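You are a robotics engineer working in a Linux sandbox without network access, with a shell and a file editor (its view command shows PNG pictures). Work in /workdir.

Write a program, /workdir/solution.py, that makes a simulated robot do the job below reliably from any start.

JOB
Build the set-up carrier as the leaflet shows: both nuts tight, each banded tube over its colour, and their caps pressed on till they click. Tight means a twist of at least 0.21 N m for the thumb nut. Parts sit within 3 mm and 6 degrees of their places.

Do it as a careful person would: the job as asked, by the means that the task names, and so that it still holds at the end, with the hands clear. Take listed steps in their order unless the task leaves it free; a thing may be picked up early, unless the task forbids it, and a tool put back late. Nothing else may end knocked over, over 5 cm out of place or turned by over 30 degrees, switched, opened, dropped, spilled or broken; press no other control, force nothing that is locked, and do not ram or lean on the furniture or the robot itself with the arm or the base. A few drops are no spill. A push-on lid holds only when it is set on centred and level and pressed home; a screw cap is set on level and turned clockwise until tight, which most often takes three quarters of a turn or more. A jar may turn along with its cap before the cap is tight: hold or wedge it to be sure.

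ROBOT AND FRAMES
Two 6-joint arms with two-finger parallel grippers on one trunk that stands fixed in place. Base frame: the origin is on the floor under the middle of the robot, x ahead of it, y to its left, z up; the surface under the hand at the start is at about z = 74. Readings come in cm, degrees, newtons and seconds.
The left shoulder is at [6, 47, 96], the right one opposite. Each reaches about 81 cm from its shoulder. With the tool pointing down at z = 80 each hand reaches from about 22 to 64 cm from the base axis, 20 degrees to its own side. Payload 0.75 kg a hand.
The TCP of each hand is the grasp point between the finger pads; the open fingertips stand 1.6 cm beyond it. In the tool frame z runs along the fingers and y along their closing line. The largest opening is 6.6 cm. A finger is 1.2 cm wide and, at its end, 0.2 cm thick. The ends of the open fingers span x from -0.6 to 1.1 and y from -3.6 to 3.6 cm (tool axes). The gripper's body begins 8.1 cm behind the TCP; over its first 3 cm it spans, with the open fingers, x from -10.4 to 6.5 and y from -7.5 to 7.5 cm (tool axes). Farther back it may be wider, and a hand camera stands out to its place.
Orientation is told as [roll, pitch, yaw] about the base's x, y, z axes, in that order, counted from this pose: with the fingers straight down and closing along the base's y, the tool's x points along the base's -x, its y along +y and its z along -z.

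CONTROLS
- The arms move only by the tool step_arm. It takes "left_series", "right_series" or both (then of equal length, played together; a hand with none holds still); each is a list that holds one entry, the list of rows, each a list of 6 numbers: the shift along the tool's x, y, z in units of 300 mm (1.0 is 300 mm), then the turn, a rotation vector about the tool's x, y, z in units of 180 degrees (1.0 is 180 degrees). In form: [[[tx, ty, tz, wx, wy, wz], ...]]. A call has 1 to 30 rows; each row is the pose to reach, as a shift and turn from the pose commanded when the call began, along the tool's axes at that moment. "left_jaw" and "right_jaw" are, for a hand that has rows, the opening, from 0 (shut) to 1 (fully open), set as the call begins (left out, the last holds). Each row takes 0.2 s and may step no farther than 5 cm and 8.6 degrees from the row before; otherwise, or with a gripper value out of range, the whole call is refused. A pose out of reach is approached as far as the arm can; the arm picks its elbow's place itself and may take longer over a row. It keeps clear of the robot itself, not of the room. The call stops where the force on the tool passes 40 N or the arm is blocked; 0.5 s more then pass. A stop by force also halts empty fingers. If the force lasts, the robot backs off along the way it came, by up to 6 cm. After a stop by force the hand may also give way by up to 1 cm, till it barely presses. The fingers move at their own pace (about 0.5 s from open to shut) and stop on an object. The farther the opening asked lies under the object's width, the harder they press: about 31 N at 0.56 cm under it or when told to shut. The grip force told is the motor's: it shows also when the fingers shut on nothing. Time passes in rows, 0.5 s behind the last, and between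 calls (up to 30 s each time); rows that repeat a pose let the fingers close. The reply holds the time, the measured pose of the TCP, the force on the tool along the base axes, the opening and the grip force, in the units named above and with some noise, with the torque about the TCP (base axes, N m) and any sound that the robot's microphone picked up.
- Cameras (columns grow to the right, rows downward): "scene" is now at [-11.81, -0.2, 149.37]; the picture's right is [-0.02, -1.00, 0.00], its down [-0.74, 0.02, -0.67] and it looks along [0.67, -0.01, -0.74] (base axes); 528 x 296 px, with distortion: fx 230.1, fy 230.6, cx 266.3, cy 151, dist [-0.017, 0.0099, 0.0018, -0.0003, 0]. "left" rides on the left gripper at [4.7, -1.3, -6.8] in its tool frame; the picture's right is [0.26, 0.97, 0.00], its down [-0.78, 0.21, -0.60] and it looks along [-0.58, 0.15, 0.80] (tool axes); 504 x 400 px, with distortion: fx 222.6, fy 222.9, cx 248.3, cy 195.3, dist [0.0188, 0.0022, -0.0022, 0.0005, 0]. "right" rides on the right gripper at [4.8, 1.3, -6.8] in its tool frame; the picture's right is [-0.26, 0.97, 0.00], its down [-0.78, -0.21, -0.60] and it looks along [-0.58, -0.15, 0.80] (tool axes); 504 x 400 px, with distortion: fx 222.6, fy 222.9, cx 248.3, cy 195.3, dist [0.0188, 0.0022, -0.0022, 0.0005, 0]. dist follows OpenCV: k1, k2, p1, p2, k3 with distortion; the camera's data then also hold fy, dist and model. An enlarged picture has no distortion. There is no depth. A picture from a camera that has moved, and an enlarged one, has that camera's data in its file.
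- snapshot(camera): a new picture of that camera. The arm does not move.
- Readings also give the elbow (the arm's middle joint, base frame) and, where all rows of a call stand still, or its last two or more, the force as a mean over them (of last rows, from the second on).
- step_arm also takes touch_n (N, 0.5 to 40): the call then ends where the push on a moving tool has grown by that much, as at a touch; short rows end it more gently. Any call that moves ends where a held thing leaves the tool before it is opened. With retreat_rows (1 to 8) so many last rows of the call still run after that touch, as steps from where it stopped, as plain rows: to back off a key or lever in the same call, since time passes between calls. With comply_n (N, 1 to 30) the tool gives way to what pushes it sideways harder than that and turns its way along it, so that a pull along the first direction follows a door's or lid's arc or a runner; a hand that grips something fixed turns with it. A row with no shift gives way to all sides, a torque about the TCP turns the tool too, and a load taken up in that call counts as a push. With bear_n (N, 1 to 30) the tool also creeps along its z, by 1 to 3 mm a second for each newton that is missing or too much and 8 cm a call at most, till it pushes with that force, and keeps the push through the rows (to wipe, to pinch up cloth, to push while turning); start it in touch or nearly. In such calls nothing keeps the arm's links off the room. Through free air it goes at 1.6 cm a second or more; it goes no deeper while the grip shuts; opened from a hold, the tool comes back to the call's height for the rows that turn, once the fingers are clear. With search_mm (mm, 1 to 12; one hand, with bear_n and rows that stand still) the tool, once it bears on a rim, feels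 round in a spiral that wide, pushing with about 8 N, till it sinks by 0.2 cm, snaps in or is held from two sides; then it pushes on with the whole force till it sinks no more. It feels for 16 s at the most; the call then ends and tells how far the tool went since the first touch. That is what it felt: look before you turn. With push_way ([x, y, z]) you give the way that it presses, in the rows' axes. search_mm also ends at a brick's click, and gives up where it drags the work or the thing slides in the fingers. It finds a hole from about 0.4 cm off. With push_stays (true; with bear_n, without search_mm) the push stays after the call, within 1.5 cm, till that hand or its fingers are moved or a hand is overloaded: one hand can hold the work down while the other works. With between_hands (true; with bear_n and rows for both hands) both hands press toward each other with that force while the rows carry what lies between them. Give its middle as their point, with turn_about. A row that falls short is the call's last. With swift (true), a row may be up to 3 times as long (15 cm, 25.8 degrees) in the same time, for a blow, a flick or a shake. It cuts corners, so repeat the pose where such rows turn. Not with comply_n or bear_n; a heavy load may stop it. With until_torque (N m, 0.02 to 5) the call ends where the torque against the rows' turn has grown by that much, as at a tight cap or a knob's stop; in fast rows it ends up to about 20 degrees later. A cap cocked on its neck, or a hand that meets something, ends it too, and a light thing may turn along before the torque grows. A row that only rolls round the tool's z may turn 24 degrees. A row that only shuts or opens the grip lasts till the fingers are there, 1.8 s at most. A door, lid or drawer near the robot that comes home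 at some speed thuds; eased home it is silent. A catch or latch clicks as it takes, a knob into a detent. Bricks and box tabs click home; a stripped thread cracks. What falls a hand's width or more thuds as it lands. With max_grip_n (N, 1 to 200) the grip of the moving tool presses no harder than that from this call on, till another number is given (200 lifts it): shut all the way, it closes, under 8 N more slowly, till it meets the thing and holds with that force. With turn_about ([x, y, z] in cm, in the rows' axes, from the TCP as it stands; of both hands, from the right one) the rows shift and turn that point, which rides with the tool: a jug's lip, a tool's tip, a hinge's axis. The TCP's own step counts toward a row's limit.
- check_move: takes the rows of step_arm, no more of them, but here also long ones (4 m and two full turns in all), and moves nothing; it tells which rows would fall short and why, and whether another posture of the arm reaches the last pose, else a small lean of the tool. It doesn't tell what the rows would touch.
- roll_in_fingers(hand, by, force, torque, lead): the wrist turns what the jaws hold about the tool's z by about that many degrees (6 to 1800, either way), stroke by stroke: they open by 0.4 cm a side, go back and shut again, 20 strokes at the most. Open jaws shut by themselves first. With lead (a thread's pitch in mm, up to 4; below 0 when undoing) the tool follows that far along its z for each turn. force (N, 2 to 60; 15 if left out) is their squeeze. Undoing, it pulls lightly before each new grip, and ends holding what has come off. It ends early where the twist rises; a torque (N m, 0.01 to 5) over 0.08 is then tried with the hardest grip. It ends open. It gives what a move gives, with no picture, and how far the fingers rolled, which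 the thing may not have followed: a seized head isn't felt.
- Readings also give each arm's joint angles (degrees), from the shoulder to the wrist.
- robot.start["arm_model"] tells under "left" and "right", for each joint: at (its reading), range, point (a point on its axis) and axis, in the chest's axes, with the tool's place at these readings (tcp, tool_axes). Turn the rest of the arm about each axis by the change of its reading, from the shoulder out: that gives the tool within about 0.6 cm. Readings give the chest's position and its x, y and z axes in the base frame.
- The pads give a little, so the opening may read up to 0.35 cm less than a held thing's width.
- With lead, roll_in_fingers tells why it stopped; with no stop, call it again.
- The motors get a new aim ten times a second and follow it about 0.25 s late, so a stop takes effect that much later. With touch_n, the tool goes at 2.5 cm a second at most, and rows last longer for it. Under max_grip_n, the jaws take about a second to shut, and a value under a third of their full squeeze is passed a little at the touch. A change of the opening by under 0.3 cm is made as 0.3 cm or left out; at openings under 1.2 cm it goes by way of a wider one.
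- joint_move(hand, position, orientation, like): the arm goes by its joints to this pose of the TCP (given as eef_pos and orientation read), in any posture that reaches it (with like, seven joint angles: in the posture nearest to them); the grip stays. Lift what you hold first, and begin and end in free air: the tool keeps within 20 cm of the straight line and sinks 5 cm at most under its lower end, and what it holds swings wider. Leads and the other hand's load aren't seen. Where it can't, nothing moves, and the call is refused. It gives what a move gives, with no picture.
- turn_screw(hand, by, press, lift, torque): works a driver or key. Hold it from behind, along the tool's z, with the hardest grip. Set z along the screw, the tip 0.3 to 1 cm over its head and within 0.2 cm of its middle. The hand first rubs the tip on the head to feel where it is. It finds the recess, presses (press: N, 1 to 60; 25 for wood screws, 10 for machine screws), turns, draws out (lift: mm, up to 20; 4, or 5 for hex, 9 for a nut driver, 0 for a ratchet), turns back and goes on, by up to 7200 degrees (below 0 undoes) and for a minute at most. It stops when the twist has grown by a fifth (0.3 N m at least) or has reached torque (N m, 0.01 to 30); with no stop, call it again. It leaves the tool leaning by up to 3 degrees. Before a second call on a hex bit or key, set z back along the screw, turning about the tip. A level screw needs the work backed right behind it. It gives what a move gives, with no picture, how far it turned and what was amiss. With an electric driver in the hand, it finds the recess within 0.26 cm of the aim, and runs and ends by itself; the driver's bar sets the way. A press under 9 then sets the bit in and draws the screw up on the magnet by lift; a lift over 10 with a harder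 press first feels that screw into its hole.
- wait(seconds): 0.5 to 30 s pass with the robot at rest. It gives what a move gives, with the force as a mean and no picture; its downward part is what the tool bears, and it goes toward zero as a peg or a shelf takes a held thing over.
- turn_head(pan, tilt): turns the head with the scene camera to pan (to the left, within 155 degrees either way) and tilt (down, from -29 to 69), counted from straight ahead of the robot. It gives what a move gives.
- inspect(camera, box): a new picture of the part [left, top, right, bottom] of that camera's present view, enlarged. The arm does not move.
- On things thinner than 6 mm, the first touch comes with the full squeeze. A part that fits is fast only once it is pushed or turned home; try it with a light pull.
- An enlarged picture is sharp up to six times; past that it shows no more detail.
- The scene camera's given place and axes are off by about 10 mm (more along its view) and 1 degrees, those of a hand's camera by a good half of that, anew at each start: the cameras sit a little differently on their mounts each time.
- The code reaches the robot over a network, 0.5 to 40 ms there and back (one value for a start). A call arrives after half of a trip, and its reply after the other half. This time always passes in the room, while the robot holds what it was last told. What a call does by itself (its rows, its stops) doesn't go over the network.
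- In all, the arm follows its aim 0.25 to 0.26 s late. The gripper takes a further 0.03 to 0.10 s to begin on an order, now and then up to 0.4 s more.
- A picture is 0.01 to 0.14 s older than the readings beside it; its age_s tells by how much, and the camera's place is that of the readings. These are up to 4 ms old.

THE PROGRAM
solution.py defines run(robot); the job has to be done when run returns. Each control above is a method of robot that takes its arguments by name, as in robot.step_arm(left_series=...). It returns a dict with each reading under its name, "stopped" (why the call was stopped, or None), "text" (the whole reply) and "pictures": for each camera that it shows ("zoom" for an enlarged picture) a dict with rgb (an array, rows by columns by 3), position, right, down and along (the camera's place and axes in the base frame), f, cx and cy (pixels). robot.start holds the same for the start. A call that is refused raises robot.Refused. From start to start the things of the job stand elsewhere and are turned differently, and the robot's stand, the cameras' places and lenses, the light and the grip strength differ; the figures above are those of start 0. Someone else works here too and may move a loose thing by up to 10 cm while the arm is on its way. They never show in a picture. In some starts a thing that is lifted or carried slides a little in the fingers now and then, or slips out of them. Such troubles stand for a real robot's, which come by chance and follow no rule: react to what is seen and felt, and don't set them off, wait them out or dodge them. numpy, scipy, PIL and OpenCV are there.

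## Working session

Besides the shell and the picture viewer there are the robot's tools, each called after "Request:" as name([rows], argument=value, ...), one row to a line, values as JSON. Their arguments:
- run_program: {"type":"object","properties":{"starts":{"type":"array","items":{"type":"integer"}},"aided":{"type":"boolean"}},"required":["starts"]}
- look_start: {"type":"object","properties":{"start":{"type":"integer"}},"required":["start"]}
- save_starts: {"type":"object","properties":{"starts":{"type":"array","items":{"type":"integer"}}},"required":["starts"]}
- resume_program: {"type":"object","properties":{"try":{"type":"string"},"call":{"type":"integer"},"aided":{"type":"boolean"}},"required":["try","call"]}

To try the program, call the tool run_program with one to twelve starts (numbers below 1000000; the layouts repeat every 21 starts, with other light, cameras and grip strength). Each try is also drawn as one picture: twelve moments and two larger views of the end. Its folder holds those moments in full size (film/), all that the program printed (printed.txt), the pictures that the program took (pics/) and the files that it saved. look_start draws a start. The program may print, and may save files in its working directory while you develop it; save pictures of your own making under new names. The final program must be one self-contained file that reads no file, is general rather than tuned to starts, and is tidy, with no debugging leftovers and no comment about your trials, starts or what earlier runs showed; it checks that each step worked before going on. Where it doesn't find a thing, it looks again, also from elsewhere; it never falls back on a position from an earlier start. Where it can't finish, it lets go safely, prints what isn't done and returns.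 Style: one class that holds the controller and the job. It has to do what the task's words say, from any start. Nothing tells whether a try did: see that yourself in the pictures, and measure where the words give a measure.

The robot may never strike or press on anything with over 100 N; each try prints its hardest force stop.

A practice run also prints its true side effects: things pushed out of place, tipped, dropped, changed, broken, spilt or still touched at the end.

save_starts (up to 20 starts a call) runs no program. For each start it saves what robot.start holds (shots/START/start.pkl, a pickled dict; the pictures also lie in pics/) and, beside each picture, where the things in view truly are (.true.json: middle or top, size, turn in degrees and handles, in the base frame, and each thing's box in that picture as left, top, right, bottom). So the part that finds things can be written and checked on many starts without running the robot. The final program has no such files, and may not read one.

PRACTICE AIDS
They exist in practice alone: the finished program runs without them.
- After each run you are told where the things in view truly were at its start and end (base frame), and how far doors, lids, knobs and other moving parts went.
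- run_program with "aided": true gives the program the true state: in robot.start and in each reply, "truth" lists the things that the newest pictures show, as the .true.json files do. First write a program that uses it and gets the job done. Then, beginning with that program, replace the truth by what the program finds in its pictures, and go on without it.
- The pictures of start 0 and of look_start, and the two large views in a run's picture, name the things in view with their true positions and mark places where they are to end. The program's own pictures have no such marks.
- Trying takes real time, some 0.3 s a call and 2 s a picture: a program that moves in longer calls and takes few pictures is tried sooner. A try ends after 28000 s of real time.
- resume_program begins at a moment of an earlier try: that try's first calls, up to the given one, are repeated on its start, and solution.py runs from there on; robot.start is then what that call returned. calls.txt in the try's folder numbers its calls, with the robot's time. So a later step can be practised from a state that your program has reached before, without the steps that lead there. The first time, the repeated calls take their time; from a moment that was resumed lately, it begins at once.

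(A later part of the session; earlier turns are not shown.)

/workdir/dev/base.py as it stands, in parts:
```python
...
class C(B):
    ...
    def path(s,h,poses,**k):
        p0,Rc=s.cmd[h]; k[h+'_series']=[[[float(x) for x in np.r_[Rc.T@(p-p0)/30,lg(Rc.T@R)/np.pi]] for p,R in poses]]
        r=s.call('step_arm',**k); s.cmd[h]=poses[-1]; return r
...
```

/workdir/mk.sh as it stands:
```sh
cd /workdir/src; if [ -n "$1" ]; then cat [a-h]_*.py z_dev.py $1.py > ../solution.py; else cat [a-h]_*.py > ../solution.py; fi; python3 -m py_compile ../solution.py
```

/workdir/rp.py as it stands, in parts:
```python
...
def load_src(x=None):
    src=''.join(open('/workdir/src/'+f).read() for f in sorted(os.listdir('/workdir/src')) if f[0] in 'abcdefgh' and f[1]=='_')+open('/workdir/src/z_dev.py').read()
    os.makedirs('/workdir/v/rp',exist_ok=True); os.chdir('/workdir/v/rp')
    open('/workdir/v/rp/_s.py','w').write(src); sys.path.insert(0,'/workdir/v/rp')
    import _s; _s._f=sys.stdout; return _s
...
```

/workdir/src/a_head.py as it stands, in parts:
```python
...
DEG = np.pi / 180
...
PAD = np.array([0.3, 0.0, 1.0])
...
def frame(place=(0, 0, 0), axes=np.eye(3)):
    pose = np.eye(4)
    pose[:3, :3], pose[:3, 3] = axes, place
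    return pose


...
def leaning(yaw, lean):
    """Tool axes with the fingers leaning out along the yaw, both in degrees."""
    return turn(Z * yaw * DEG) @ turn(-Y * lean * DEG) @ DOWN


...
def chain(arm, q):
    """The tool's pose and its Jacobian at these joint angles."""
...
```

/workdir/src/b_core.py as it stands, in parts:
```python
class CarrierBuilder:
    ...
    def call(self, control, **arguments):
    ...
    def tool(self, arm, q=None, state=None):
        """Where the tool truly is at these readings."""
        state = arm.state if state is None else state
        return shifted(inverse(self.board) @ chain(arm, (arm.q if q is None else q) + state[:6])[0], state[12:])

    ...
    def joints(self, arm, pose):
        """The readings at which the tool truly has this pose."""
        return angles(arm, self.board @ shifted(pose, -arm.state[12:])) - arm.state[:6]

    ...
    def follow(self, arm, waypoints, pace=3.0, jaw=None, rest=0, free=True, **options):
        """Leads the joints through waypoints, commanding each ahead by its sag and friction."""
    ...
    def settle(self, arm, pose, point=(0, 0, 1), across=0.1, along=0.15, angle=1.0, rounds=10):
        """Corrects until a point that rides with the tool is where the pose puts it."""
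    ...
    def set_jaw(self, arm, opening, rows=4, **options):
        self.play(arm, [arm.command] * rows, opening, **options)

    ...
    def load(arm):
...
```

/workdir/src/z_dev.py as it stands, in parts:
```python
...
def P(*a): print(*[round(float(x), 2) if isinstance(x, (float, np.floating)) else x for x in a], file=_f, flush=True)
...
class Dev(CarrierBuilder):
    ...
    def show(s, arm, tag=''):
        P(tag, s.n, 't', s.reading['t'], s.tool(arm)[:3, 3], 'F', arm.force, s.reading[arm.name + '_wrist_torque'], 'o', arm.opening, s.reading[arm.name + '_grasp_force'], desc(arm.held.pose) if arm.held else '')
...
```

```bash
cd /workdir && for f in e_job x3 x4 x5 z_dev; do echo "#### $f"; cat src/$f.py; done; cat rp.py mont.py; ls runs dev
```

```text
#### e_job

    # ---- The job

    def choose(self, kind, goal):
        """The loose part of a kind that is easiest to bring to the goal."""
        if not any(p.kind == kind and p.place == "loose" for p in self.parts):
            self.survey()
        parts = [p for p in self.parts if p.kind == kind and p.place == "loose"]
        if not parts:
            raise RuntimeError(f"no further {kind} is to be found")
        nearest = min(parts, key=lambda p: length((middle(p) - goal[:3, 3])[:2]))
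        if length((middle(nearest) - goal[:3, 3])[:2]) < 4.5:
            return nearest
        return min(parts, key=lambda p: getattr(self.plan(p, goal), "cost", 99))

    def set_down(self, plan):
        arm, part = plan.arm, plan.arm.held
        if self.align(plan, 0.6, 0.25, 2):
            self.lower(plan, patience=2)
        self.let_go(arm, HOLDS[part.kind].width + 1.4, Z * 3)
        part.pose = frame(plan.goal[:3, 3] * (1, 1, 0))

    def bring(self, kind, goal, fit_in):
        for _ in range(10):
            part = self.choose(kind, goal)
            plan = self.approach(part, goal)
            if plan and self.take(part, plan):
                if not plan.final:
                    self.set_down(plan)
                elif fit_in(plan):
                    return
        raise RuntimeError(f"a {kind} does not go into its place")

    def fit_cup(self, plan):
        arm, cup = plan.arm, plan.arm.held
        if self.align(plan, 1.05):
            self.lower(plan)
        self.let_go(arm, 5.0, Z * 3)
        return cup.place != "lost" and self.seated(arm, cup, plan.goal)

    def plate_plan(self, goal):
        """How to carry the plate: across its width, near its middle, as low over the cups as the hand can go."""
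        plans, solids = [], self.solids(self.plate)
        drops = np.arange(0, 2.3, 0.25)
        for arm in self.arms:
            for off in (0, 1, 2, 3, -1.5):
                for lean in range(0, 40, 3):
                    axes = leaning(-90 * arm.sign, lean)
                    hold = frame((0, off * arm.sign, 0.3) - axes @ (0.3, 0, 0.6), axes)
                    take, leave = self.plate.pose @ hold, goal @ hold
                    if not all(self.reaches(arm, shifted(p, Z * z), 59.9) for p in (take, leave) for z in (0, 6)):
                        continue
                    free = self.clearance(arm, [take] + [shifted(leave, Z * z) for z in drops], 6.6, solids).min(1) > 0.05
                    if free[0] and free[-1]:
                        drop = drops[free[1:].argmax()]
                        cost = 0.5 * abs(off) + 2 * drop + lean / 30 + ramp(self.stretch(arm, leave), 56.5, 59.6) ** 2
                        plans.append(Bag(arm=arm, take=take, leave=leave, goal=goal, drop=drop, cost=cost))
        return min(plans, key=lambda p: p.cost, default=None)
#### x3
def main(d):
    d.find_board()
    for a in d.arms[::-1]: d.calibrate(a)
    d.survey()
    for y in PINS[::-1]: d.bring('cup',frame((0,y,BED)),d.fit_cup)
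    d.save()
    goal=frame((0,0,COLLAR)); plan=d.plate_plan(goal); a=plan.arm; pl=d.plate
    P('plate plan',a.name,plan.take[:3,3],180-tilt(plan.take),plan.drop,d.stretch(a,plan.leave))
    d.travel(a,shifted(plan.take,Z*2.2),6.6); d.look(a)
    d.settle(a,shifted(plan.take,Z*1.8),PAD,0.12,0.4,1,4); d.glide(a,plan.take,0.6); d.settle(a,plan.take,PAD,0.12,0.15,1,4)
    d.set_jaw(a,0,5); a.held,a.grip,pl.place=pl,inverse(d.tool(a))@pl.pose,'held'; d.check_grip(a); d.show(a)
    d.glide(a,shifted(d.tool(a),Z*2),0.6); d.show(a); d.check_grip(a)
    d.align(plan,5.05,0.1,0.5)
    P('above',d.lower(plan,plan.drop,10)); d.check_grip(a)
    d.let_go(a,6.6,Z*5.5); d.seated(a,pl,goal); d.save()
#### x4
RESUME=['012_start4/state164.pkl']
def nutlook(d,a,nut,goal,tag):
    v=d.look(a); fits=[d.fit_part(nut,[v],shifted(goal,Z*z),shifted(goal,Z*z),firmness(np.eye(3),(0.2,0.2,1),5)) for z in (0,0.6,1.2,1.8)]
    f=max(fits,key=lambda f:f.score); P(tag,d.n,desc(f.pose),f.score,f.share,[(t['centre'],t['yaw'],t['tilt']) for t in d.truth if 'nut' in t['name']]); d.dump(v,'nut',[('nut',f.pose)]); nut.pose=f.pose
def main(d):
    d.plate.pose=frame((0,0,COLLAR))
    goal=frame((0,15.5,COLLAR+0.6))
    nut=d.choose('nut',goal); plan=d.approach(nut,goal); a=plan.arm
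    plan.take=plan.take@frame((0.3,0,0)); d.take(nut,plan)
    d.align(plan,2.1,0.06); d.save(plan=plan,nut=nut)
    P('above',d.lower(plan,0,4)); d.check_grip(a); d.save(plan=plan,nut=nut)
    a.held=None; nut.place='loose'
    for k in range(5):
        r=d.call('roll_in_fingers',hand=a.name,by=360,lead=1.25,torque=0.3); d.show(a); nutlook(d,a,nut,goal,'NUT')
#### x5
RESUME=['013_start4/state190.pkl']
def nutlook(d,a,nut,goal,tag):
    v=d.look(a); fits=[d.fit_part(nut,[v],shifted(goal,Z*z),shifted(goal,Z*z),firmness(np.eye(3),(0.02,0.02,1),1)) for z in (0,0.6)]
    f=max(fits,key=lambda f:f.score); P(tag,d.n,desc(f.pose),f.score,[(t['centre'],t['foot_top_z'],t['yaw'],t['tilt']) for t in d.truth if 'nut' in t['name'] and t['centre'][2]>78]); d.dump(v,'nut',[('nut',f.pose)]); nut.pose=f.pose
def main(d):
    a=d.left; nut=a.held; goal=frame((0,15.5,COLLAR+0.6)); a.held=None; nut.place='loose'; d.plate.place='on'
    def at(yaw,z): 
        R=leaning(yaw,0); return frame(np.array([0,15.5,z+1.05])-R@PAD,R)
    ys=np.arange(-190,130,10); P(ys, d.clearance(a,[at(y,3.25) for y in ys],3.9,d.solids(nut,d.plate)).min(1))
    z=nut.pose[2,3]; y0=-34
    for k in range(12):
        ok=d.follow(a,[d.joints(a,at(y,z-0.1)) for y in np.linspace(y0,-170,int((y0+170)/5.8)+2)[1:]],free=False,until_torque=0.3)
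        T=d.tool(a); P('yaw',np.arctan2(-T[0,1],T[1,1])/DEG,ok); d.show(a)
        d.set_jaw(a,3.9); d.show(a); nutlook(d,a,nut,goal,'NUT'); z=nut.pose[2,3]; y0=0; d.save(z=z)
        if not ok: break
        d.follow(a,[d.joints(a,at(y,z)) for y in np.linspace(-170,y0,31)[1:]]); d.show(a,'back'); d.settle(a,at(y0,z),PAD,0.12,0.15,2,3)
        d.set_jaw(a,0)
#### z_dev

import pickle, time, traceback
np.set_printoptions(suppress=True, linewidth=220, precision=2)
_f = open('out.txt', 'w')
def P(*a): print(*[round(float(x), 2) if isinstance(x, (float, np.floating)) else x for x in a], file=_f, flush=True)
def dots(im, view, rows, col, sc):
    uv, ok = project(view, rows[:, :3])
    for u in uv[ok]: cv2.circle(im, tuple(np.round(((u + .5) * sc - .5) * 8).astype(int)), 6, col, -1, cv2.LINE_AA, 3)
def desc(pose): return f"{pose[:3,3].round(2)} ax{(pose[:2,2]/DEG).round(1)} t{tilt(pose):.0f}"
class Dev(CarrierBuilder):
    n = 0; log = []; t0 = time.time()
    def call(s, control, **k):
        r = super().call(control, **k); s.n += 1
        s.log.append((control, k, r))
        if r.get('truth'): s.truth = r['truth']
        if 'left_eef_pos' in r:
            ex = [l for l in r['text'].split('\n') if not l.startswith(('left_', 'right_', 'chest', 'head pan', 't:', 'left joints allow', 'right joints allow'))]
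            if ex or r['stopped']: P('   #', s.n, control, r['stopped'], '|', ' | '.join(ex))
        return r
    def dump(s, view, tag, extra=(), marks=True):
        sc = 1.5; im = cv2.resize(np.clip(view.rgb, 0, 255).astype(np.uint8), None, fx=sc, fy=sc, interpolation=cv2.INTER_CUBIC); eye = view.pose[:3, 3]
        if marks: dots(im, view, s.landmarks(view, eye)[::2], (255, 0, 255), sc)
        for kind, pose in extra:
            rows = part_edges(kind, pose, eye); dots(im, view, rows[~pierced(part_solids(kind, pose) + view.fingers, rows[:, :3], eye)], (0, 255, 255), sc)
        cv2.imwrite(f'o{getattr(view,"n",s.n):04d}_{tag}.jpg', im[..., ::-1])
    def snap(s, arm):
        v = super().snap(arm); v.n = s.n; return v
    def look(s, arm, view=None, tries=1):
        st = arm.state.copy(); v = super().look(arm, view, tries); g = gap(v.tool, s.tool(arm, v.q, st))
        if v.fit.share < 0.6 or length(g[:3]) > 0.15: P('  look', v.n, arm.name[0], f'{v.fit.share:.2f}/{v.fit.sought:.0f}', v.tool[:3, 3].round(1), 'd', g[:3], g[3:] / DEG)
        s.lastview = v
        if v.fit.share < 0.6: s.dump(v, 'look')
        return v
    def head_look(s, *a, **k):
        v = super().head_look(*a, **k); v.n = s.n; P('  head', s.n, v.fit.share); s.dump(v, 'head'); return v
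    def fit_loose(s, part, views):
        f = super().fit_loose(part, views); P('  loose', part.kind, len(views), desc(f.pose), 'flat' if f.flat else 'TILTED', f.score, f.share, s.true(part.kind, f.pose))
        for v in views: s.dump(v, f'{part.kind}{len(s.parts)}', [(part.kind, f.pose)], False)
        return f
    def check_grip(s, arm):
        part = arm.held; g0 = arm.grip; r = super().check_grip(arm)
        if arm.held:
            g = gap(arm.grip, g0); P('  grip', s.n, r, arm.fit.score, arm.fit.share, 'o', arm.opening, 'in', arm.grip[:3, 3], 'd', g[:3], (arm.grip[:3, 2] - g0[:3, 2]) / DEG, 'sp', arm.fit.spread[:3], desc(part.pose), s.true(part.kind, part.pose)); s.dump(s.lastview, 'grip', [(part.kind, part.pose)])
        else: P('  grip LOST', s.n, arm.opening)
        return r
    def plan(s, part, goal):
        t = time.process_time(); p = super().plan(part, goal)
        def yl(T): return f"yaw{np.arctan2(-T[0,1],T[1,1])/DEG:.0f} lean{np.arcsin(-T[2,0])/DEG:.0f} roll{np.arcsin(T[2,1])/DEG:.0f} z{apply(T,PAD)[2]:.2f} st{s.stretch(p.arm,T):.1f}"
        P(' plan', part.kind, desc(part.pose), '->', *((p.arm.name, yl(p.take), '|', yl(p.leave), p.goal[:3, 3], p.final, p.cost) if p else (None,)), time.process_time() - t)
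        return p
    def lower(s, plan, *a, **k):
        s.trace = []; r = super().lower(plan, *a, **k); P('  lower', ' '.join('(%.2f %.2f %.2f|%.0f)' % (*(p[:3, 3] - plan.goal[:3, 3]), f) for p, f in s.trace)); s.show(plan.arm, '   end'); return r
    trace = []
    def glide(s, arm, *a, **k):
        r = super().glide(arm, *a, **k)
        if arm.held: s.trace.append((arm.held.pose, arm.force[2]))
        return r
    def seated(s, arm, part, goal, *a, **k):
        r = super().seated(arm, part, goal, *a, **k); f = arm.fit; P(' SEATED', s.n, part.kind, r, desc(f.pose), f.score, f.share, s.true(part.kind, f.pose)); s.dump(s.lastview, 'seated', [(part.kind, f.pose)]); return r
    def save(s, **extra):
        pickle.dump(({k: v for k, v in s.__dict__.items() if k not in ('robot', 'lastview')}, extra), open(f'state{s.n}.pkl', 'wb')); P('SAVED', s.n)
    def true(s, kind, pose):
        T = getattr(s, 'truth', None)
        if not T: return ''
        if not hasattr(s, 'org'):
            s.org = np.r_[np.round((s.board[:2, 3] - 4) / 5) * 5 + 4, 74.9]
        m = middle(Bag(kind=kind, pose=pose)); c = [t for t in T if t['name'].endswith(kind)]
        if not c: return ''
        t = min(c, key=lambda t: length(t['centre'] - s.org - m)); return f"ERR {m - (t['centre'] - s.org)} true t{t['tilt']}"
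    def settle(s, arm, pose, point=(0, 0, 1), *a, **k):
        n = s.n; m0 = apply(s.tool(arm), point) - apply(pose, point); r = super().settle(arm, pose, point, *a, **k)
        if not r or s.n - n > 4: P('  settle', s.n, r, s.n - n, m0, '->', apply(s.tool(arm), point) - apply(pose, point), gap(s.tool(arm), pose)[3:] / DEG)
        return r
    def show(s, arm, tag=''):
        P(tag, s.n, 't', s.reading['t'], s.tool(arm)[:3, 3], 'F', arm.force, s.reading[arm.name + '_wrist_torque'], 'o', arm.opening, s.reading[arm.name + '_grasp_force'], desc(arm.held.pose) if arm.held else '')
def run(robot):
    if 'RESUME' in globals():
        d = Dev.__new__(Dev); st, extra = min((pickle.load(open('/workdir/runs/' + r, 'rb')) for r in RESUME), key=lambda x: abs(x[0]['reading']['t'] - robot.start.get('t', 0)) if 't' in robot.start else min(length(np.array(x[0]['reading'][c + '_eef_pos']) - p['position']) + 0 for c, p in robot.start['pictures'].items()) % 8.2); d.__dict__.update(st); d.robot = robot; d.extra = extra
    else: d = Dev(robot)
    try: main(d)
    except Exception: P(traceback.format_exc()); print(traceback.format_exc()[-400:])
    finally:
        P('real', time.time() - d.t0, 'cpu', time.process_time(), 'calls', d.n)
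        pickle.dump([('start', {}, robot.start)] + d.log, open('log.pkl', 'wb'))
import pickle, sys, os, subprocess, numpy as np
def load_src(x=None):
    src=''.join(open('/workdir/src/'+f).read() for f in sorted(os.listdir('/workdir/src')) if f[0] in 'abcdefgh' and f[1]=='_')+open('/workdir/src/z_dev.py').read()
    os.makedirs('/workdir/v/rp',exist_ok=True); os.chdir('/workdir/v/rp')
    open('/workdir/v/rp/_s.py','w').write(src); sys.path.insert(0,'/workdir/v/rp')
    import _s; _s._f=sys.stdout; return _s
class Replay:
    class Refused(Exception): pass
    def __init__(s,run):
        s.log=pickle.load(open(f'/workdir/runs/{run}/log.pkl','rb')); s.start=s.log[0][2]; s.i=0
    def __getattr__(s,name):
        def f(**k):
            s.i+=1
            while s.log[s.i][0]!=name: s.i+=1
            return s.log[s.i][2]
        return f
import sys
from PIL import Image, ImageDraw
def mont(files,out,cols=2,scale=1.0):
    ims=[Image.open(f).convert('RGB') for f in files]
    ims=[i.resize((int(i.width*scale),int(i.height*scale)),Image.LANCZOS) for i in ims]
    w=max(i.width for i in ims);h=max(i.height for i in ims)
    rows=(len(ims)+cols-1)//cols
    M=Image.new('RGB',(w*cols,h*rows))
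    for k,i in enumerate(ims):
        ImageDraw.Draw(i).text((2,2),files[k].split('/')[-1][:-4],fill=(0,255,255))
        M.paste(i,((k%cols)*w,(k//cols)*h))
    M.save(out)
if __name__=='__main__':
    mont(sys.argv[4:],sys.argv[1],int(sys.argv[2]),float(sys.argv[3]))
dev:
MT.pkl
V1.pkl
V6_13.pkl
V6_14.pkl
V6_2.pkl
V6_6.pkl
V8.pkl
an1.py
base.py
e1.py
e2.py
e3.py
e4.py
fit1.py
fit2.py
fit3.py
fit4.py
fit5.py
fit6.py
fit7.py
fit8.py
geo.py
kin.py
t1.py
t2.py
t3.py
t4.py

runs:
002_start1
004_start0
005_start0
006_start13
006_start14
006_start2
006_start6
007_start0
008_start0
009_start0
009_start13
009_start14
009_start6
010_start0
010_start6
011_start0
011_start6
012_start14
012_start4
012_start6
013_start4
014_start4
```

View /workdir/start0/pics/000_scene.png

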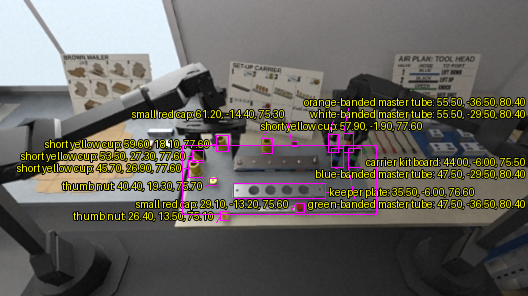

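```bash
cd /workdir && ls runs/014_start4 | head -50; tail -30 runs/014_start4/out.txt; cat runs/014_start4/printed.txt | tail -40; ls pics v | head -60
```

```text
calls.txt
film
film.png
log.pkl
o0193_nut.jpg
o0200_look.jpg
o0200_nut.jpg
o0206_nut.jpg
o0212_nut.jpg
o0218_nut.jpg
o0223_nut.jpg
o0228_nut.jpg
o0233_nut.jpg
o0238_nut.jpg
o0245_look.jpg
o0245_nut.jpg
o0252_nut.jpg
o0258_nut.jpg
out.txt
pics
printed.txt
solution.py
state193.pkl
state200.pkl
state206.pkl
state212.pkl
state218.pkl
state223.pkl
state228.pkl
state233.pkl
state238.pkl
state245.pkl
state252.pkl
state258.pkl
 232 t 381.1 [-0.24 15.38  5.56] F [ 9.4 -6.8 -2.7] [-0.03, -0.11, 0.05] o 3.9 0.0 
NUT 233 [ 0.   15.49  3.49] ax[ 0.  -0.3] t0 0.86 [([54.0, 14.5, 79.2], [78.4, 80.0], 142.0, 0)]
SAVED 233
back 234 t 387.8 [ 0.26 15.5   5.55] F [ 16.8 -13.   -2.6] [0.08, 0.05, -0.1] o 3.9 0.0 
yaw -169.37 True
 236 t 397.9 [-0.3  15.39  5.5 ] F [10.7 -8.5  0.2] [0.07, 0.07, 0.09] o 2.88 30.3 
 237 t 399.4 [-0.29 15.4   5.52] F [11.1 -8.7 -3.4] [0.06, -0.02, 0.04] o 3.87 0.1 
NUT 238 [ 0.   15.49  3.45] ax[ 0.1 -0.4] t0 0.86 [([54.0, 14.5, 79.1], [78.3, 79.9], -28.0, 0)]
SAVED 238
back 239 t 406.2 [ 0.37 15.38  5.55] F [10.3 -6.6 -3.5] [-0.01, -0.05, -0.08] o 3.87 0.0 
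yaw -169.47 True
 243 t 417.3 [-0.36 15.4   5.51] F [ 9.2 -6.9  0.7] [-0.09, -0.16, 0.15] o 2.7 30.3 
 244 t 418.8 [-0.35 15.4   5.55] F [ 1.3 -0.7 -2.9] [-0.04, -0.08, 0.07] o 3.9 0.0 
  look 245 l 0.59/163 [-0.4 15.4  5.6] d [-0.01 -0.01  0.  ] [-0.01  0.01 -0.  ]
NUT 245 [ 0.   15.49  3.39] ax[ 0.  -0.1] t0 0.84 [([54.0, 14.5, 79.1], [78.3, 79.9], 168.0, 0)]
SAVED 245
back 246 t 425.5 [ 0.09 15.55  5.31] F [-2.3  1.9 -3.7] [-0.01, -0.03, -0.1] o 3.9 0.0 
yaw -169.38 True
 250 t 436.2 [-0.43 15.38  5.4 ] F [ 4.4 -4.2  0.4] [-0.04, -0.2, 0.13] o 2.69 29.8 
 251 t 437.7 [-0.28 15.37  5.42] F [ 4.9 -3.5 -2.7] [0.04, 0.08, 0.13] o 3.89 0.2 
NUT 252 [ 0.   15.49  3.32] ax[ 0.1 -0.2] t0 0.84 [([54.0, 14.5, 79.0], [78.2, 79.8], -11.0, 0)]
SAVED 252
back 253 t 444.6 [ 0.24 15.37  5.41] F [-0.2  0.8 -2.8] [-0.03, -0.07, -0.12] o 3.89 0.1 
yaw -169.35 True
 256 t 453.8 [-0.35 15.39  5.33] F [13.8 -9.9 -2. ] [0.06, -0.01, 0.15] o 2.8 30.1 
 257 t 455.3 [-0.33 15.39  5.36] F [ 4.9 -3.4 -2.8] [-0.01, -0.03, 0.03] o 3.9 0.0 
NUT 258 [ 0.   15.49  3.26] ax[ 0.1 -0.3] t0 0.86 [([54.0, 14.5, 78.9], [78.1, 79.7], 176.0, 0)]
SAVED 258
back 259 t 462.0 [ 0.23 15.45  5.18] F [11.9 -7.7 -3.5] [0.0, -0.06, -0.09] o 3.9 0.0 
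real 702.49 cpu 4.07 calls 260
pics:

v:
a.png
b.png
mv.pkl
out.txt
rp
```

```bash
cd /workdir && cat > src/x6.py <<'EOF'
RESUME=['014_start4/state258.pkl']
def tr(d,a):
    d.call('snapshot',camera=a.name)
    return [(t['foot_top_z'],t['yaw'],t['tilt']) for t in d.truth if 'nut' in t['name'] and t['centre'][2]>78], [(t['centre'],t['yaw']) for t in d.truth if 'plate' in t['name'] or 'carrier' in t['name']]
def main(d):
    a=d.left
    def at(yaw,z): 
        R=leaning(yaw,0); return frame(np.array([0,15.5,z+1.05])-R@PAD,R)
    z=3.25
    for k in range(3):
        d.follow(a,[d.joints(a,at(y,z)) for y in np.linspace(-170,0,31)[1:]]); d.show(a,'back'); d.settle(a,at(0,z),PAD,0.12,0.15,2,3)
        d.set_jaw(a,0); d.show(a,'shut')
        for y in np.arange(-10,-171,-10):
            ok=d.follow(a,[d.joints(a,at(y+5,z-0.05)),d.joints(a,at(y,z-0.05))],free=False,rest=2)
            T=d.tool(a); P(y,'yaw',np.arctan2(-T[0,1],T[1,1])/DEG,ok,'q',(a.q-a.command)/DEG, d.reading['left_wrist_torque'], a.force, a.opening, d.reading['left_grasp_force'], tr(d,a) if (k or y%20==0 or d.reading['left_wrist_torque'][2]>0.2) else '')
        d.set_jaw(a,3.9); d.show(a); P(tr(d,a))
    P(d.truth)
EOF
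sh mk.sh x6
```

```text
(no output)
```

Request:
resume_program(try="014_start4", call=258, aided=true)

```text
start 4: the program ran to its end; ended at 558 s after 108 calls; force stops 0; side effects: sp nut1 is still touched; picture: runs/015_start4/film.png
truly, at the start (base frame, cm): short yellow cup middle [67.7, 30.5, 77.2], turned -95.0 degrees; short yellow cup middle [60.0, 30.0, 77.6], turned -90.0 degrees; short yellow cup middle [64.5, -5.1, 77.6], turned -76.0 degrees; short yellow cup middle [45.1, 32.7, 77.6], turned 103.0 degrees; keeper plate middle [40.5, -1.0, 76.6], turned -90.0 degrees; blue-banded master tube middle [52.5, -24.5, 80.4], turned -90.0 degrees; white-banded master tube middle [60.5, -24.5, 80.4], turned -90.0 degrees; green-banded master tube middle [52.5, -31.5, 80.4], turned -90.0 degrees; orange-banded master tube middle [60.5, -31.5, 80.4], turned -90.0 degrees; thumb nut middle [35.0, 28.3, 75.7], turned 61.0 degrees; thumb nut middle [52.2, 24.0, 75.7], turned 51.0 degrees; small red cap middle [33.1, 1.6, 75.6], turned 29.0 degrees; small red cap middle [31.8, -36.8, 75.2], turned -65.0 degrees; small red cap middle [31.8, -6.0, 75.3], turned -120.0 degrees; small red cap middle [65.2, -14.1, 75.6], turned -84.0 degrees; black hose plug middle [60.6, -63.1, 74.7], turned -90.0 degrees
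truly, at the end (base frame, cm): short yellow cup middle [54.0, -4.1, 79.4], turned -108.0 degrees; short yellow cup middle [54.0, 2.1, 79.4], turned -116.0 degrees; short yellow cup middle [54.0, -10.3, 79.4], turned -89.0 degrees; short yellow cup middle [54.0, 8.3, 79.4], turned 84.0 degrees; keeper plate middle [53.9, -1.1, 77.8], turned -90.0 degrees; blue-banded master tube middle [52.5, -24.5, 80.4], turned -90.0 degrees; white-banded master tube middle [60.5, -24.5, 80.4], turned -90.0 degrees; green-banded master tube middle [52.5, -31.5, 80.4], turned -90.0 degrees; orange-banded master tube middle [60.5, -31.5, 80.4], turned -90.0 degrees; thumb nut middle [35.1, 28.3, 75.7], turned 61.0 degrees; thumb nut middle [53.9, 14.5, 78.9], turned -2.0 degrees; small red cap middle [33.1, 1.6, 75.6], turned 29.0 degrees; small red cap middle [31.7, -36.8, 75.1], turned -63.0 degrees; small red cap middle [31.7, -6.0, 75.3], turned -121.0 degrees; small red cap middle [65.2, -14.1, 75.6], turned -84.0 degrees; set-up carrier middle [54.0, -1.0, 77.4], turned -90.0 degrees
```

```bash
cd /workdir && cat runs/015_start4/out.txt | cut -c1-330
```

```text
back 259 t 461.8 [ 0.21 15.47  5.15] F [ 16.4 -11.3  -3.3] [0.11, 0.03, -0.1] o 3.9 0.0 
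shut 260 t 463.4 [ 0.24 15.45  5.31] F [ 9.5 -7.7  0.2] [0.2, -0.03, -0.09] o 2.9 30.5 
-10 yaw -9.46 True q [-0.05  0.74  1.16  0.07  0.11  0.72] [-0.23, -0.07, 0.13] [-15.1  10.7   0.3] 2.9 29.7 
-20 yaw -19.49 True q [-0.1   1.22  0.71  0.15  0.47  0.63] [0.24, 0.15, 0.15] [-0.3 -0.4  2.4] 2.9 29.4 ([([78.1, 79.7], 156.0, 0)], [([54.0, -1.1, 77.8], -90.0), ([54.0, -1.0, 77.4], -90.0)])
-30 yaw -29.49 True q [-0.09  1.42  0.67  0.09  0.39  0.65] [0.25, 0.11, 0.16] [10.3 -7.7  1.1] 2.9 30.4 
-40 yaw -39.5 True q [-0.07  1.62  0.59  0.07  0.35  0.67] [0.14, -0.04, 0.13] [-3.5  0.9  0.9] 2.9 30.2 ([([78.1, 79.7], 136.0, 0)], [([54.0, -1.1, 77.8], -90.0), ([54.0, -1.0, 77.4], -90.0)])
-50 yaw -49.21 True q [-0.09  2.02  0.14  0.15  0.63  0.91] [-0.08, -0.26, 0.12] [-11.5   8.5   0.2] 2.9 29.8 
-60 yaw -59.31 True q [-0.09  2.32  0.08  0.15  0.67  0.81] [0.05, 0.17, 0.13] [11.6 -9.  -0.6] 2.9 29.8 ([([78.1, 79.7], 116.0, 0)], [([54.0, -1.1, 77.8], -90.0), ([54.0, -1.0, 77.4], -90.0)])
-70 yaw -69.61 True q [-0.11  2.59 -0.01  0.2   0.76  0.48] [0.02, -0.28, 0.13] [ 5.4 -4.1 -0.5] 2.9 30.0 
-80 yaw -79.1 True q [-0.05  2.52  0.19  0.09  0.55  1.06] [-0.22, -0.07, 0.15] [-3.8  2.3  0.5] 2.9 30.4 ([([78.1, 79.7], 96.0, 0)], [([54.0, -1.1, 77.8], -90.0), ([54.0, -1.0, 77.4], -90.0)])
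-90 yaw -89.38 True q [-0.1   2.64 -0.03  0.26  0.74  0.67] [-0.01, -0.19, 0.14] [ 6.7 -5.  -0.7] 2.9 29.8 
-100 yaw -99.46 True q [-0.09  2.55  0.14  0.24  0.63  0.6 ] [0.09, -0.07, 0.1] [ 8.7 -6.8 -0.3] 2.9 30.0 ([([78.1, 79.7], 76.0, 0)], [([54.0, -1.1, 77.8], -90.0), ([54.0, -1.0, 77.4], -90.0)])
-110 yaw -109.25 True q [-0.04  2.54  0.16  0.14  0.62  0.87] [-0.17, -0.08, 0.17] [ 3.3 -2.9  0.1] 2.9 29.7 
-120 yaw -119.53 True q [-0.03  2.63 -0.02  0.18  0.74  0.57] [0.03, -0.09, 0.11] [10.6 -7.9  0.4] 2.9 29.9 ([([78.1, 79.7], 56.0, 0)], [([54.0, -1.1, 77.8], -90.0), ([54.0, -1.0, 77.4], -90.0)])
-130 yaw -129.11 True q [-0.    2.5   0.25  0.16  0.49  1.  ] [-0.23, -0.06, 0.09] [ 3.6 -5.1  0.9] 2.9 30.0 
-140 yaw -139.39 True q [0.02 2.44 0.37 0.16 0.4  0.72] [0.0, -0.08, 0.19] [11.6 -8.8  0.8] 2.9 30.1 ([([78.1, 79.7], 36.0, 0)], [([54.0, -1.1, 77.8], -90.0), ([54.0, -1.0, 77.4], -90.0)])
-150 yaw -148.98 True q [0.03 2.54 0.2  0.18 0.54 1.12] [0.13, 0.28, 0.23] [ 14.3 -10.8  -0.6] 2.9 29.9 ([([78.1, 79.7], 26.0, 0)], [([54.0, -1.1, 77.8], -90.0), ([54.0, -1.0, 77.4], -90.0)])
-160 yaw -158.97 True q [-0.05  2.42  0.4   0.28  0.27  1.01] [0.07, -0.03, 0.32] [ 6.5 -5.6  0.2] 2.9 29.8 ([([78.1, 79.7], 19.0, 0)], [([54.0, -1.1, 77.8], -90.0), ([54.0, -1.0, 77.4], -90.0)])
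-170 yaw -169.27 True q [0.03 2.47 0.27 0.14 0.42 0.81] [0.18, 0.12, 0.23] [13.1 -9.7 -0.1] 2.86 30.1 ([([78.1, 79.7], 19.0, 0)], [([54.0, -1.1, 77.8], -90.0), ([54.0, -1.0, 77.4], -90.0)])
 288 t 487.4 [-0.3  15.45  5.29] F [ 5.1 -4.2 -4. ] [-0.01, -0.07, 0.09] o 3.87 0.0 
([([78.1, 79.7], 19.0, 0)], [([54.0, -1.1, 77.8], -90.0), ([54.0, -1.0, 77.4], -90.0)])
back 290 t 493.9 [ 0.3  15.44  5.3 ] F [ 8.7 -6.6 -2.7] [-0.03, -0.07, -0.12] o 3.87 0.0 
shut 291 t 495.4 [ 0.16 15.47  5.29] F [ 9.5 -6.6  0.2] [0.06, 0.13, -0.14] o 2.72 30.3 
-10 yaw -8.87 True q [-0.12  0.9   0.86  0.25  0.42  1.2 ] [0.12, -0.14, 0.49] [-6.6  5.2  1.2] 2.7 30.4 ([([78.1, 79.7], 15.0, 0)], [([54.0, -1.1, 77.8], -90.0), ([54.0, -1.0, 77.4], -90.0)])
-20 yaw -18.29 True q [-0.13  1.06  0.99  0.28  0.48  1.78] [0.11, -0.03, 0.65] [-2.6  0.2  1.3] 2.74 29.7 ([([78.1, 79.7], 8.0, 0)], [([54.0, -1.1, 77.8], -90.0), ([54.0, -1.0, 77.4], -90.0)])
-30 yaw -28.62 True q [-0.15  1.38  0.75  0.35  1.17  1.41] [-0.11, 0.05, 0.59] [-11.7   6.4   2.6] 2.85 30.2 ([([78.1, 79.7], 8.0, 0)], [([54.0, -1.1, 77.8], -90.0), ([54.0, -1.0, 77.4], -90.0)])
-40 yaw -38.96 True q [-0.15  1.7   0.46  0.09  1.92  1.12] [-0.04, -0.07, 0.27] [-10.3   7.    3.2] 2.86 29.8 ([([78.1, 79.7], 7.0, 0)], [([54.0, -1.1, 77.8], -90.0), ([54.0, -1.0, 77.4], -90.0)])
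-50 yaw -48.75 True q [-0.27  1.54  1.13 -0.12  1.73  1.24] [0.4, 0.19, 0.4] [ 7.5 -4.6  5.6] 2.72 29.5 ([([78.1, 79.7], 7.0, 0)], [([54.0, -1.1, 77.8], -90.0), ([54.0, -1.0, 77.4], -90.0)])
-60 yaw -59.04 True q [-0.38  1.91  0.84 -0.09  1.88  0.83] [0.31, 0.22, 0.14] [-2.4  1.3  3.4] 2.69 30.1 ([([78.1, 79.7], 6.0, 0)], [([54.0, -1.1, 77.8], -90.0), ([54.0, -1.0, 77.4], -90.0)])
-70 yaw -68.62 True q [-0.35  2.36  0.41  0.07  1.62  1.24] [0.27, 0.02, 0.4] [-4.9  3.9  0.9] 2.74 30.2 ([([78.1, 79.7], 6.0, 0)], [([54.0, -1.1, 77.8], -90.0), ([54.0, -1.0, 77.4], -90.0)])
-80 yaw -78.5 True q [-0.49  2.4   0.45 -0.23  1.69  1.26] [0.35, 0.09, 0.39] [11.3 -6.2  0.9] 2.75 30.4 ([([78.1, 79.7], 6.0, 0)], [([54.0, -1.1, 77.8], -90.0), ([54.0, -1.0, 77.4], -90.0)])
-90 yaw -88.18 True q [-0.58  2.22  0.77 -0.35  1.27  1.51] [0.16, 0.22, 0.35] [11.1 -6.9  0.4] 2.69 30.1 ([([78.1, 79.7], 1.0, 0)], [([54.0, -1.1, 77.8], -90.0), ([54.0, -1.0, 77.4], -90.0)])
-100 yaw -98.44 True q [-0.98  2.11  1.06 -0.13  0.86  0.8 ] [0.17, 0.39, 0.3] [14.5 -7.1  1. ] 2.53 30.0 ([([78.1, 79.7], 1.0, 0)], [([54.0, -1.1, 77.8], -90.0), ([54.0, -1.0, 77.4], -90.0)])
-110 yaw -107.03 True q [-1.17  2.11  1.05 -0.24  0.72  2.03] [0.16, 0.12, 0.84] [ 4.8 -2.6  0.1] 2.43 30.3 ([([78.1, 79.7], 0.0, 0)], [([54.0, -1.1, 77.8], -90.0), ([54.0, -1.0, 77.4], -90.0)])
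-120 yaw -118.12 True q [-1.48  2.35  0.44 -0.43  0.59  0.64] [-0.1, -0.07, 0.16] [2.5 1.9 0.9] 1.74 29.8 ([([78.1, 79.7], -1.0, 0)], [([54.0, -1.1, 77.8], -90.0), ([54.0, -1.0, 77.4], -90.0)])
   # 316 step_arm stopped in row 5 (left hand): the held thing left the tool; the commanded pose is now the measured one | stopped in row 5 (left hand): the held thing left the tool; the commanded pose is now the measured one
-130 yaw -127.94 False q [0.   1.54 0.7  0.   0.25 0.  ] [0.07, 0.06, 0.02] [ 4.4 -2.3  0. ] 0.0 23.4 ([], [([53.9, -1.1, 77.8], -90.0), ([54.0, -1.0, 77.4], -90.0), ([49.0, -1.0, 75.5], -90.0)])
-140 yaw -137.9 True q [-1.77  2.11  0.33 -0.67 -0.32  0.6 ] [-0.02, 0.05, 0.14] [22.6 -9.5 -2.1] 0.0 23.6 ([], [([53.9, -1.1, 77.8], -90.0), ([54.0, -1.0, 77.4], -90.0), ([49.0, -1.0, 75.5], -90.0)])
-150 yaw -147.88 True q [-1.76  2.    0.53 -0.68 -0.72  0.63] [0.02, 0.03, 0.12] [19.2 -8.  -1.9] 0.0 22.9 ([], [([53.9, -1.1, 77.8], -90.0), ([54.0, -1.0, 77.4], -90.0), ([49.0, -1.0, 75.5], -90.0)])
-160 yaw -158.26 True q [-1.74  2.18  0.21 -0.64 -0.79  0.24] [0.04, -0.12, 0.12] [14.1 -4.6 -3.6] 0.0 23.8 ([], [([53.9, -1.1, 77.8], -90.0), ([54.0, -1.0, 77.4], -90.0), ([49.0, -1.0, 75.5], -90.0)])
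-170 yaw -168.14 True q [-1.69  2.19  0.18 -0.65 -0.97  0.4 ] [-0.09, -0.33, 0.06] [14.  -4.7 -4.1] 0.0 23.3 ([], [([53.9, -1.1, 77.8], -90.0), ([54.0, -1.0, 77.4], -90.0), ([49.0, -1.0, 75.5], -90.0)])
 326 t 522.7 [ 1.34 17.56  5.67] F [13.9 -2.1 -1. ] [0.09, -0.01, 0.11] o 3.86 0.0 
([([78.1, 79.7], -1.0, 0)], [([53.9, -1.1, 77.8], -90.0), ([54.0, -1.0, 77.4], -90.0)])
back 328 t 529.4 [ 0.13 15.4   5.12] F [ 5.2 -4.  -3. ] [-0.06, -0.08, -0.09] o 3.9 0.0 
shut 330 t 531.6 [ 0.23 15.45  5.31] F [ 0.8 -0.2 -0.8] [0.2, -0.1, -0.07] o 2.9 30.4 
-10 yaw -9.26 True q [-0.11  0.84  0.96  0.26  0.14  0.82] [-0.07, -0.01, 0.21] [-5.3  3.3  0.9] 2.86 29.9 ([([78.1, 79.7], -1.0, 0)], [([53.9, -1.1, 77.8], -90.0), ([54.0, -1.0, 77.4], -90.0)])
-20 yaw -19.99 True q [-0.11  1.18  0.76  0.26  0.51  0.1 ] [-0.15, -0.06, -0.09] [-2.1  1.5  1.5] 2.74 29.7 ([([78.1, 79.7], -1.0, 0)], [([53.9, -1.1, 77.8], -90.0), ([54.0, -1.0, 77.4], -90.0)])
-30 yaw -28.69 True q [-0.13  1.17  1.16  0.31  0.37  1.37] [0.12, -0.16, 0.65] [-3.1  0.4 -0.4] 2.74 29.8 ([([78.1, 79.7], -1.0, 0)], [([53.9, -1.1, 77.8], -90.0), ([54.0, -1.0, 77.4], -90.0)])
-40 yaw -38.41 True q [-0.14  1.38  1.15  0.2   0.79  1.66] [0.09, 0.13, 0.63] [ 7.2 -6.8  2.8] 2.86 29.8 ([([78.1, 79.7], -1.0, 0)], [([53.9, -1.1, 77.8], -90.0), ([54.0, -1.0, 77.4], -90.0)])
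-50 yaw -48.54 True q [-0.18  1.7   0.9   0.01  1.43  1.52] [0.17, -0.13, 0.49] [ 2.3 -3.8  3.7] 2.85 30.0 ([([78.1, 79.7], -2.0, 0)], [([53.9, -1.1, 77.8], -90.0), ([54.0, -1.0, 77.4], -90.0)])
-60 yaw -58.63 True q [-0.36  1.8   1.13 -0.16  1.67  1.27] [0.44, 0.07, 0.4] [ 8.5 -7.   2.9] 2.7 30.4 ([([78.1, 79.7], -2.0, 0)], [([53.9, -1.1, 77.8], -90.0), ([54.0, -1.0, 77.4], -90.0)])
-70 yaw -68.91 True q [-0.49  2.07  1.01 -0.15  1.89  0.84] [0.31, 0.27, 0.2] [ 5.5 -2.6 -0.6] 2.69 30.1 ([([78.1, 79.7], -2.0, 0)], [([53.9, -1.1, 77.8], -90.0), ([54.0, -1.0, 77.4], -90.0)])
-80 yaw -78.39 True q [-0.49  2.19  0.91  0.06  1.31  1.33] [-0.08, -0.2, 0.44] [-5.1  3.1  0.3] 2.74 29.9 ([([78.1, 79.7], -2.0, 0)], [([53.9, -1.1, 77.8], -90.0), ([54.0, -1.0, 77.4], -90.0)])
-90 yaw -87.47 True q [-0.59  2.25  0.79 -0.04  1.32  2.15] [-0.04, -0.23, 0.84] [-5.9  3.9 -0.9] 2.74 29.7 ([([78.1, 79.7], -2.0, 0)], [([54.0, -1.1, 77.8], -90.0), ([54.0, -1.0, 77.4], -90.0)])
-100 yaw -98.16 True q [-0.88  2.47  0.32 -0.09  1.56  1.16] [0.2, 0.07, 0.36] [ 4.1 -1.3 -0.1] 2.54 30.2 ([([78.1, 79.7], -2.0, 0)], [([54.0, -1.1, 77.8], -90.0), ([54.0, -1.0, 77.4], -90.0)])
-110 yaw -108.54 True q [-1.09  2.5   0.28 -0.3   1.33  0.6 ] [0.25, 0.26, 0.25] [14.  -6.5  0.3] 2.45 30.4 ([([78.1, 79.7], -2.0, 0)], [([54.0, -1.1, 77.8], -90.0), ([54.0, -1.0, 77.4], -90.0)])
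-120 yaw -118.23 True q [-1.34  2.64 -0.03 -0.52  0.97  0.69] [-0.13, -0.06, 0.11] [ 5.  -0.4 -0.4] 1.94 29.8 ([([78.1, 79.7], -2.0, 0)], [([54.0, -1.1, 77.8], -90.0), ([54.0, -1.0, 77.4], -90.0)])
-130 yaw -127.7 True q [-1.63  2.39  0.37 -0.53  0.18  0.92] [0.08, -0.04, 0.36] [17.5 -7.5 -2.9] 1.38 30.0 ([([78.1, 79.7], -2.0, 0)], [([54.0, -1.1, 77.8], -90.0), ([54.0, -1.0, 77.4], -90.0)])
   # 357 step_arm stopped in row 3 (left hand): the held thing left the tool; the commanded pose is now the measured one | stopped in row 3 (left hand): the held thing left the tool; the commanded pose is now the measured one
-140 yaw -133.01 False q [0.   1.54 0.7  0.   0.25 0.  ] [0.01, 0.04, -0.06] [0.  0.5 0. ] 0.0 23.1 ([], [([53.9, -1.1, 77.8], -90.0), ([54.0, -1.0, 77.4], -90.0), ([49.0, -1.0, 75.5], -90.0)])
-150 yaw -147.77 True q [-1.75  2.1   0.51 -0.59 -0.75  0.73] [-0.04, 0.0, 0.15] [ 21.9 -10.1  -2.9] 0.0 24.0 ([], [([53.9, -1.1, 77.8], -90.0), ([54.0, -1.0, 77.4], -90.0), ([49.0, -1.0, 75.5], -90.0)])
-160 yaw -157.77 True q [-1.72  2.35 -0.03 -0.63 -0.55  0.76] [-0.01, 0.08, 0.1] [20.5 -9.9 -4.7] 0.0 23.1 ([], [([53.9, -1.1, 77.8], -90.0), ([54.0, -1.0, 77.4], -90.0), ([49.0, -1.0, 75.5], -90.0)])
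-170 yaw -167.75 True q [-1.68  2.24  0.16 -0.59 -0.9   0.8 ] [-0.28, -0.25, 0.15] [ 9.9 -2.8 -4.7] 0.0 23.6 ([], [([53.9, -1.1, 77.8], -90.0), ([54.0, -1.0, 77.4], -90.0), ([49.0, -1.0, 75.5], -90.0)])
 365 t 558.2 [ 1.27 17.53  5.59] F [14.1 -3.9 -1.9] [0.13, -0.08, 0.15] o 3.86 0.1 
([([78.1, 79.7], -2.0, 0)], [([53.9, -1.1, 77.8], -90.0), ([54.0, -1.0, 77.4], -90.0)])
[{'name': 'short yellow cup', 'centre': [54.0, -4.1, 79.4], 'size': [5.0, 5.0, 5.5], 'yaw': -108.0, 'tilt': 0, 'foot_top_z': [76.7, 82.2]}, {'name': 'short yellow cup', 'centre': [54.0, 2.1, 79.4], 'size': [5.0, 5.0, 5.5], 'yaw': -116.0, 'tilt': 0, 'foot_top_z': [76.7, 82.2]}, {'name': 'short yellow cup', 'centre': [54.0, -10.3,
real 1152.74 cpu 1.83 calls 366
```

```bash
cd /workdir && cat > dev/k1.py <<'EOF'
import sys,re,pickle; sys.path.insert(0,'/workdir')
from rp import *
S=load_src(); from _s import *
st,_=pickle.load(open('/workdir/runs/014_start4/state258.pkl','rb'))
d=Dev.__new__(Dev); d.__dict__.update(st); a=d.left
A=[];B=[]
for l in open('/workdir/runs/015_start4/out.txt'):
    m=re.match(r'(-\d+) yaw (\S+) True q \[(.*?)\] \[(.*?)\] \[(.*?)\]',l)
    if not m: continue
    yaw=float(m[2]); dq=np.array(m[3].split(),float); T=np.array(m[4].split(','),float); F=np.array(m[5].split(),float)
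    R=leaning(yaw,0); q=d.joints(a,frame(np.array([0,15.5,4.3])-R@PAD,R)); J=chain(a,q)[1]
    A.append(dq); B.append(J.T@np.r_[F/100,T])
A=np.array(A);B=np.array(B)
for j in range(6):
    p=np.polyfit(A[:,j],B[:,j],1); print(j,p,p[0]/DEG,np.std(B[:,j]-np.polyval(p,A[:,j])),np.std(B[:,j]))
print(q/DEG); print(a.limits/DEG, d.right.limits/DEG)
EOF
python3 dev/k1.py; cat runs/013_start4/out.txt | cut -c1-260 | head -30
```

```text
0 [1.55 0.24] 88.92577964744653 0.3370721157902606 1.032670094673958
1 [-0.66  0.35] -37.99767743068932 1.3600315279048032 1.4048714743452921
2 [ 1.86 -2.52] 106.68160224344969 2.298021880298987 2.403428452567757
3 [ 1.08 -0.08] 61.91367776365102 0.18022525837540612 0.38495016619653666
4 [ 1.16 -1.85] 66.42889273373818 1.8456071802420788 2.038446265264256
5 [ 0.44 -0.15] 25.014244813327934 0.08044050562992125 0.20097640444224665
[  35.25   58.37   43.95   -2.73   78.22 -135.39]
[[-175.  175.]
 [-104.   70.]
 [   2.  178.]
 [-175.  175.]
 [-105.  126.]
 [-175.  175.]] [[-175.  175.]
 [-104.   70.]
 [   2.  178.]
 [-175.  175.]
 [-105.  126.]
 [-175.  175.]]
 plan nut [-1.69 25.06 -0.  ] ax[-0. -0.] t0 -> left yaw-26 lean-0 roll0 z1.00 st52.2 | yaw-34 lean-0 roll0 z4.25 st58.7 [ 0.   15.5   3.25] True 2.85 0.34
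 plan nut [-1.69 25.06 -0.  ] ax[-0. -0.] t0 -> left yaw-26 lean-0 roll0 z1.00 st52.2 | yaw-34 lean-0 roll0 z4.25 st58.7 [ 0.   15.5   3.25] True 2.85 0.32
  loose nut 1 [-1.74 24.99 -0.  ] ax[-0.  0.] t0 flat 0.84 0.86 ERR [ 0.06 -0.01 -0.  ] true t0
 plan nut [-1.74 24.99 -0.  ] ax[-0.  0.] t0 -> left yaw-26 lean0 roll0 z1.00 st52.2 | yaw-34 lean-0 roll0 z4.25 st58.7 [ 0.   15.5   3.25] True 2.85 0.33
  grip 176 True 0.88 0.89 o 2.7 in [-0.25  0.02  1.99] d [-0.16  0.02 -0.05] [-0.08  0.03 -0.  ] sp [0.06 0.03 0.09] [-1.61 24.92  0.06] ax[0.3 0.3] t0 ERR [-0.    0.02  0.06] true t0
  grip 179 True 0.88 0.87 o 2.7 in [-0.27  0.03  2.  ] d [-0.03  0.01  0.01] [ 0.69 -0.07  0.01] sp [0.06 0.03 0.09] [ 0.04 15.24  6.67] ax[-0.8  0.5] t1 ERR [ 0.03 -0.06 -0.03] true t0
  grip 182 True 0.92 0.9 o 2.7 in [-0.29  0.03  2.01] d [-0.02  0.01  0.02] [ 0.34 -0.03  0.01] sp [0.06 0.03 0.09] [ 0.04 15.47  5.29] ax[-0.4  0.2] t0 ERR [ 0.03 -0.02  0.09] true t1
SAVED 182
  lower (-0.04 0.03 1.80|4) (0.08 -0.02 1.32|1) (0.08 -0.03 0.76|1) (0.09 -0.05 0.75|11) (0.09 -0.04 0.75|11) (0.09 -0.04 0.75|12) (0.10 -0.05 0.75|12)
   end 189 t 245.3 [-0.13 15.57  6.02] F [ 5.7 -2.5 11.8] [0.14, 0.2, 0.0] o 2.7 29.8 [ 0.1  15.45  4.  ] ax[-0.4  0.4] t1
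above 0.75
  grip 190 True 0.91 0.91 o 2.7 in [-0.31  0.03  2.03] d [-0.02  0.    0.02] [ 0.42 -0.11  0.01] sp [0.06 0.03 0.09] [ 0.06 15.45  3.93] ax[-0.7  0.4] t1 ERR [ 0.05 -0.04  0.03] true t0
SAVED 190
   # 191 roll_in_fingers the force on the tool changed by as much as was asked; the commanded pose is now the measured one | stopped: the force on the tool changed by as much as was asked; the commanded pose is now the measured one | fingers rolled: 151.0 | st
 191 t 293.2 [ 0.16 15.46  6.53] F [ 9.  -6.   1.8] [-0.29, -0.04, -0.09] o 6.58 0.0 
NUT 192 [-0.08 15.5   3.79] ax[1.2 0.9] t1 0.92 0.92 [([35.0, 28.3, 75.7], 61.0, 0), ([54.0, 14.5, 79.6], -115.0, 0)]
   # 193 roll_in_fingers the arm has no room for the strokes | fingers rolled: 3.0 | strokes: 3 | stopped: the arm has no room for the strokes
 193 t 317.9 [ 0.14 15.42  5.61] F [ 15.7 -11.    1.9] [-0.09, 0.15, 0.02] o 2.91 14.0 
NUT 194 [-0.08 15.54  3.8 ] ax[0.9 0.2] t1 0.9 0.9 [([35.0, 28.3, 75.7], 61.0, 0), ([54.0, 14.5, 79.6], -114.0, 0)]
   # 195 roll_in_fingers the force on the tool changed by as much as was asked; the commanded pose is now the measured one | stopped: the force on the tool changed by as much as was asked; the commanded pose is now the measured one | fingers rolled: 2.0 | stro
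 195 t 361.1 [ 0.2  15.47  7.32] F [ 7.2 -4.6  0. ] [-0.07, -0.04, -0.02] o 6.56 0.0 
NUT 196 [-0.06 15.52  3.8 ] ax[1.  0.2] t1 0.89 0.91 [([35.0, 28.3, 75.7], 61.0, 0), ([54.0, 14.5, 79.6], -111.0, 0)]
   # 197 roll_in_fingers the jaws are shut, and hold nothing | fingers rolled: 0.0 | strokes: 0 | stopped: the jaws are shut, and hold nothing
 197 t 365.7 [ 0.09 15.52  7.32] F [ 9.5 -7.6  0.7] [0.0, 0.06, 0.12] o 0.0 10.8 
NUT 198 [ 0.01 15.51  4.14] ax[ 2.2 -0.1] t2 0.81 0.89 [([35.0, 28.3, 75.7], 61.0, 0), ([54.0, 14.5, 79.6], -111.0, 0)]
   # 199 roll_in_fingers the jaws are shut, and hold nothing | fingers rolled: 0.0 | strokes: 0 | stopped: the jaws are shut, and hold nothing
 199 t 367.9 [ 0.09 15.49  7.35] F [ 9.7 -7.5 -0.1] [-0.02, 0.06, 0.06] o 0.0 10.5 
NUT 200 [-0.04 15.52  3.97] ax[1.9 0.3] t2 0.83 0.89 [([35.0, 28.3, 75.7], 61.0, 0), ([54.0, 14.5, 79.6], -111.0, 0)]
real 668.98 cpu 3.76 calls 200
```

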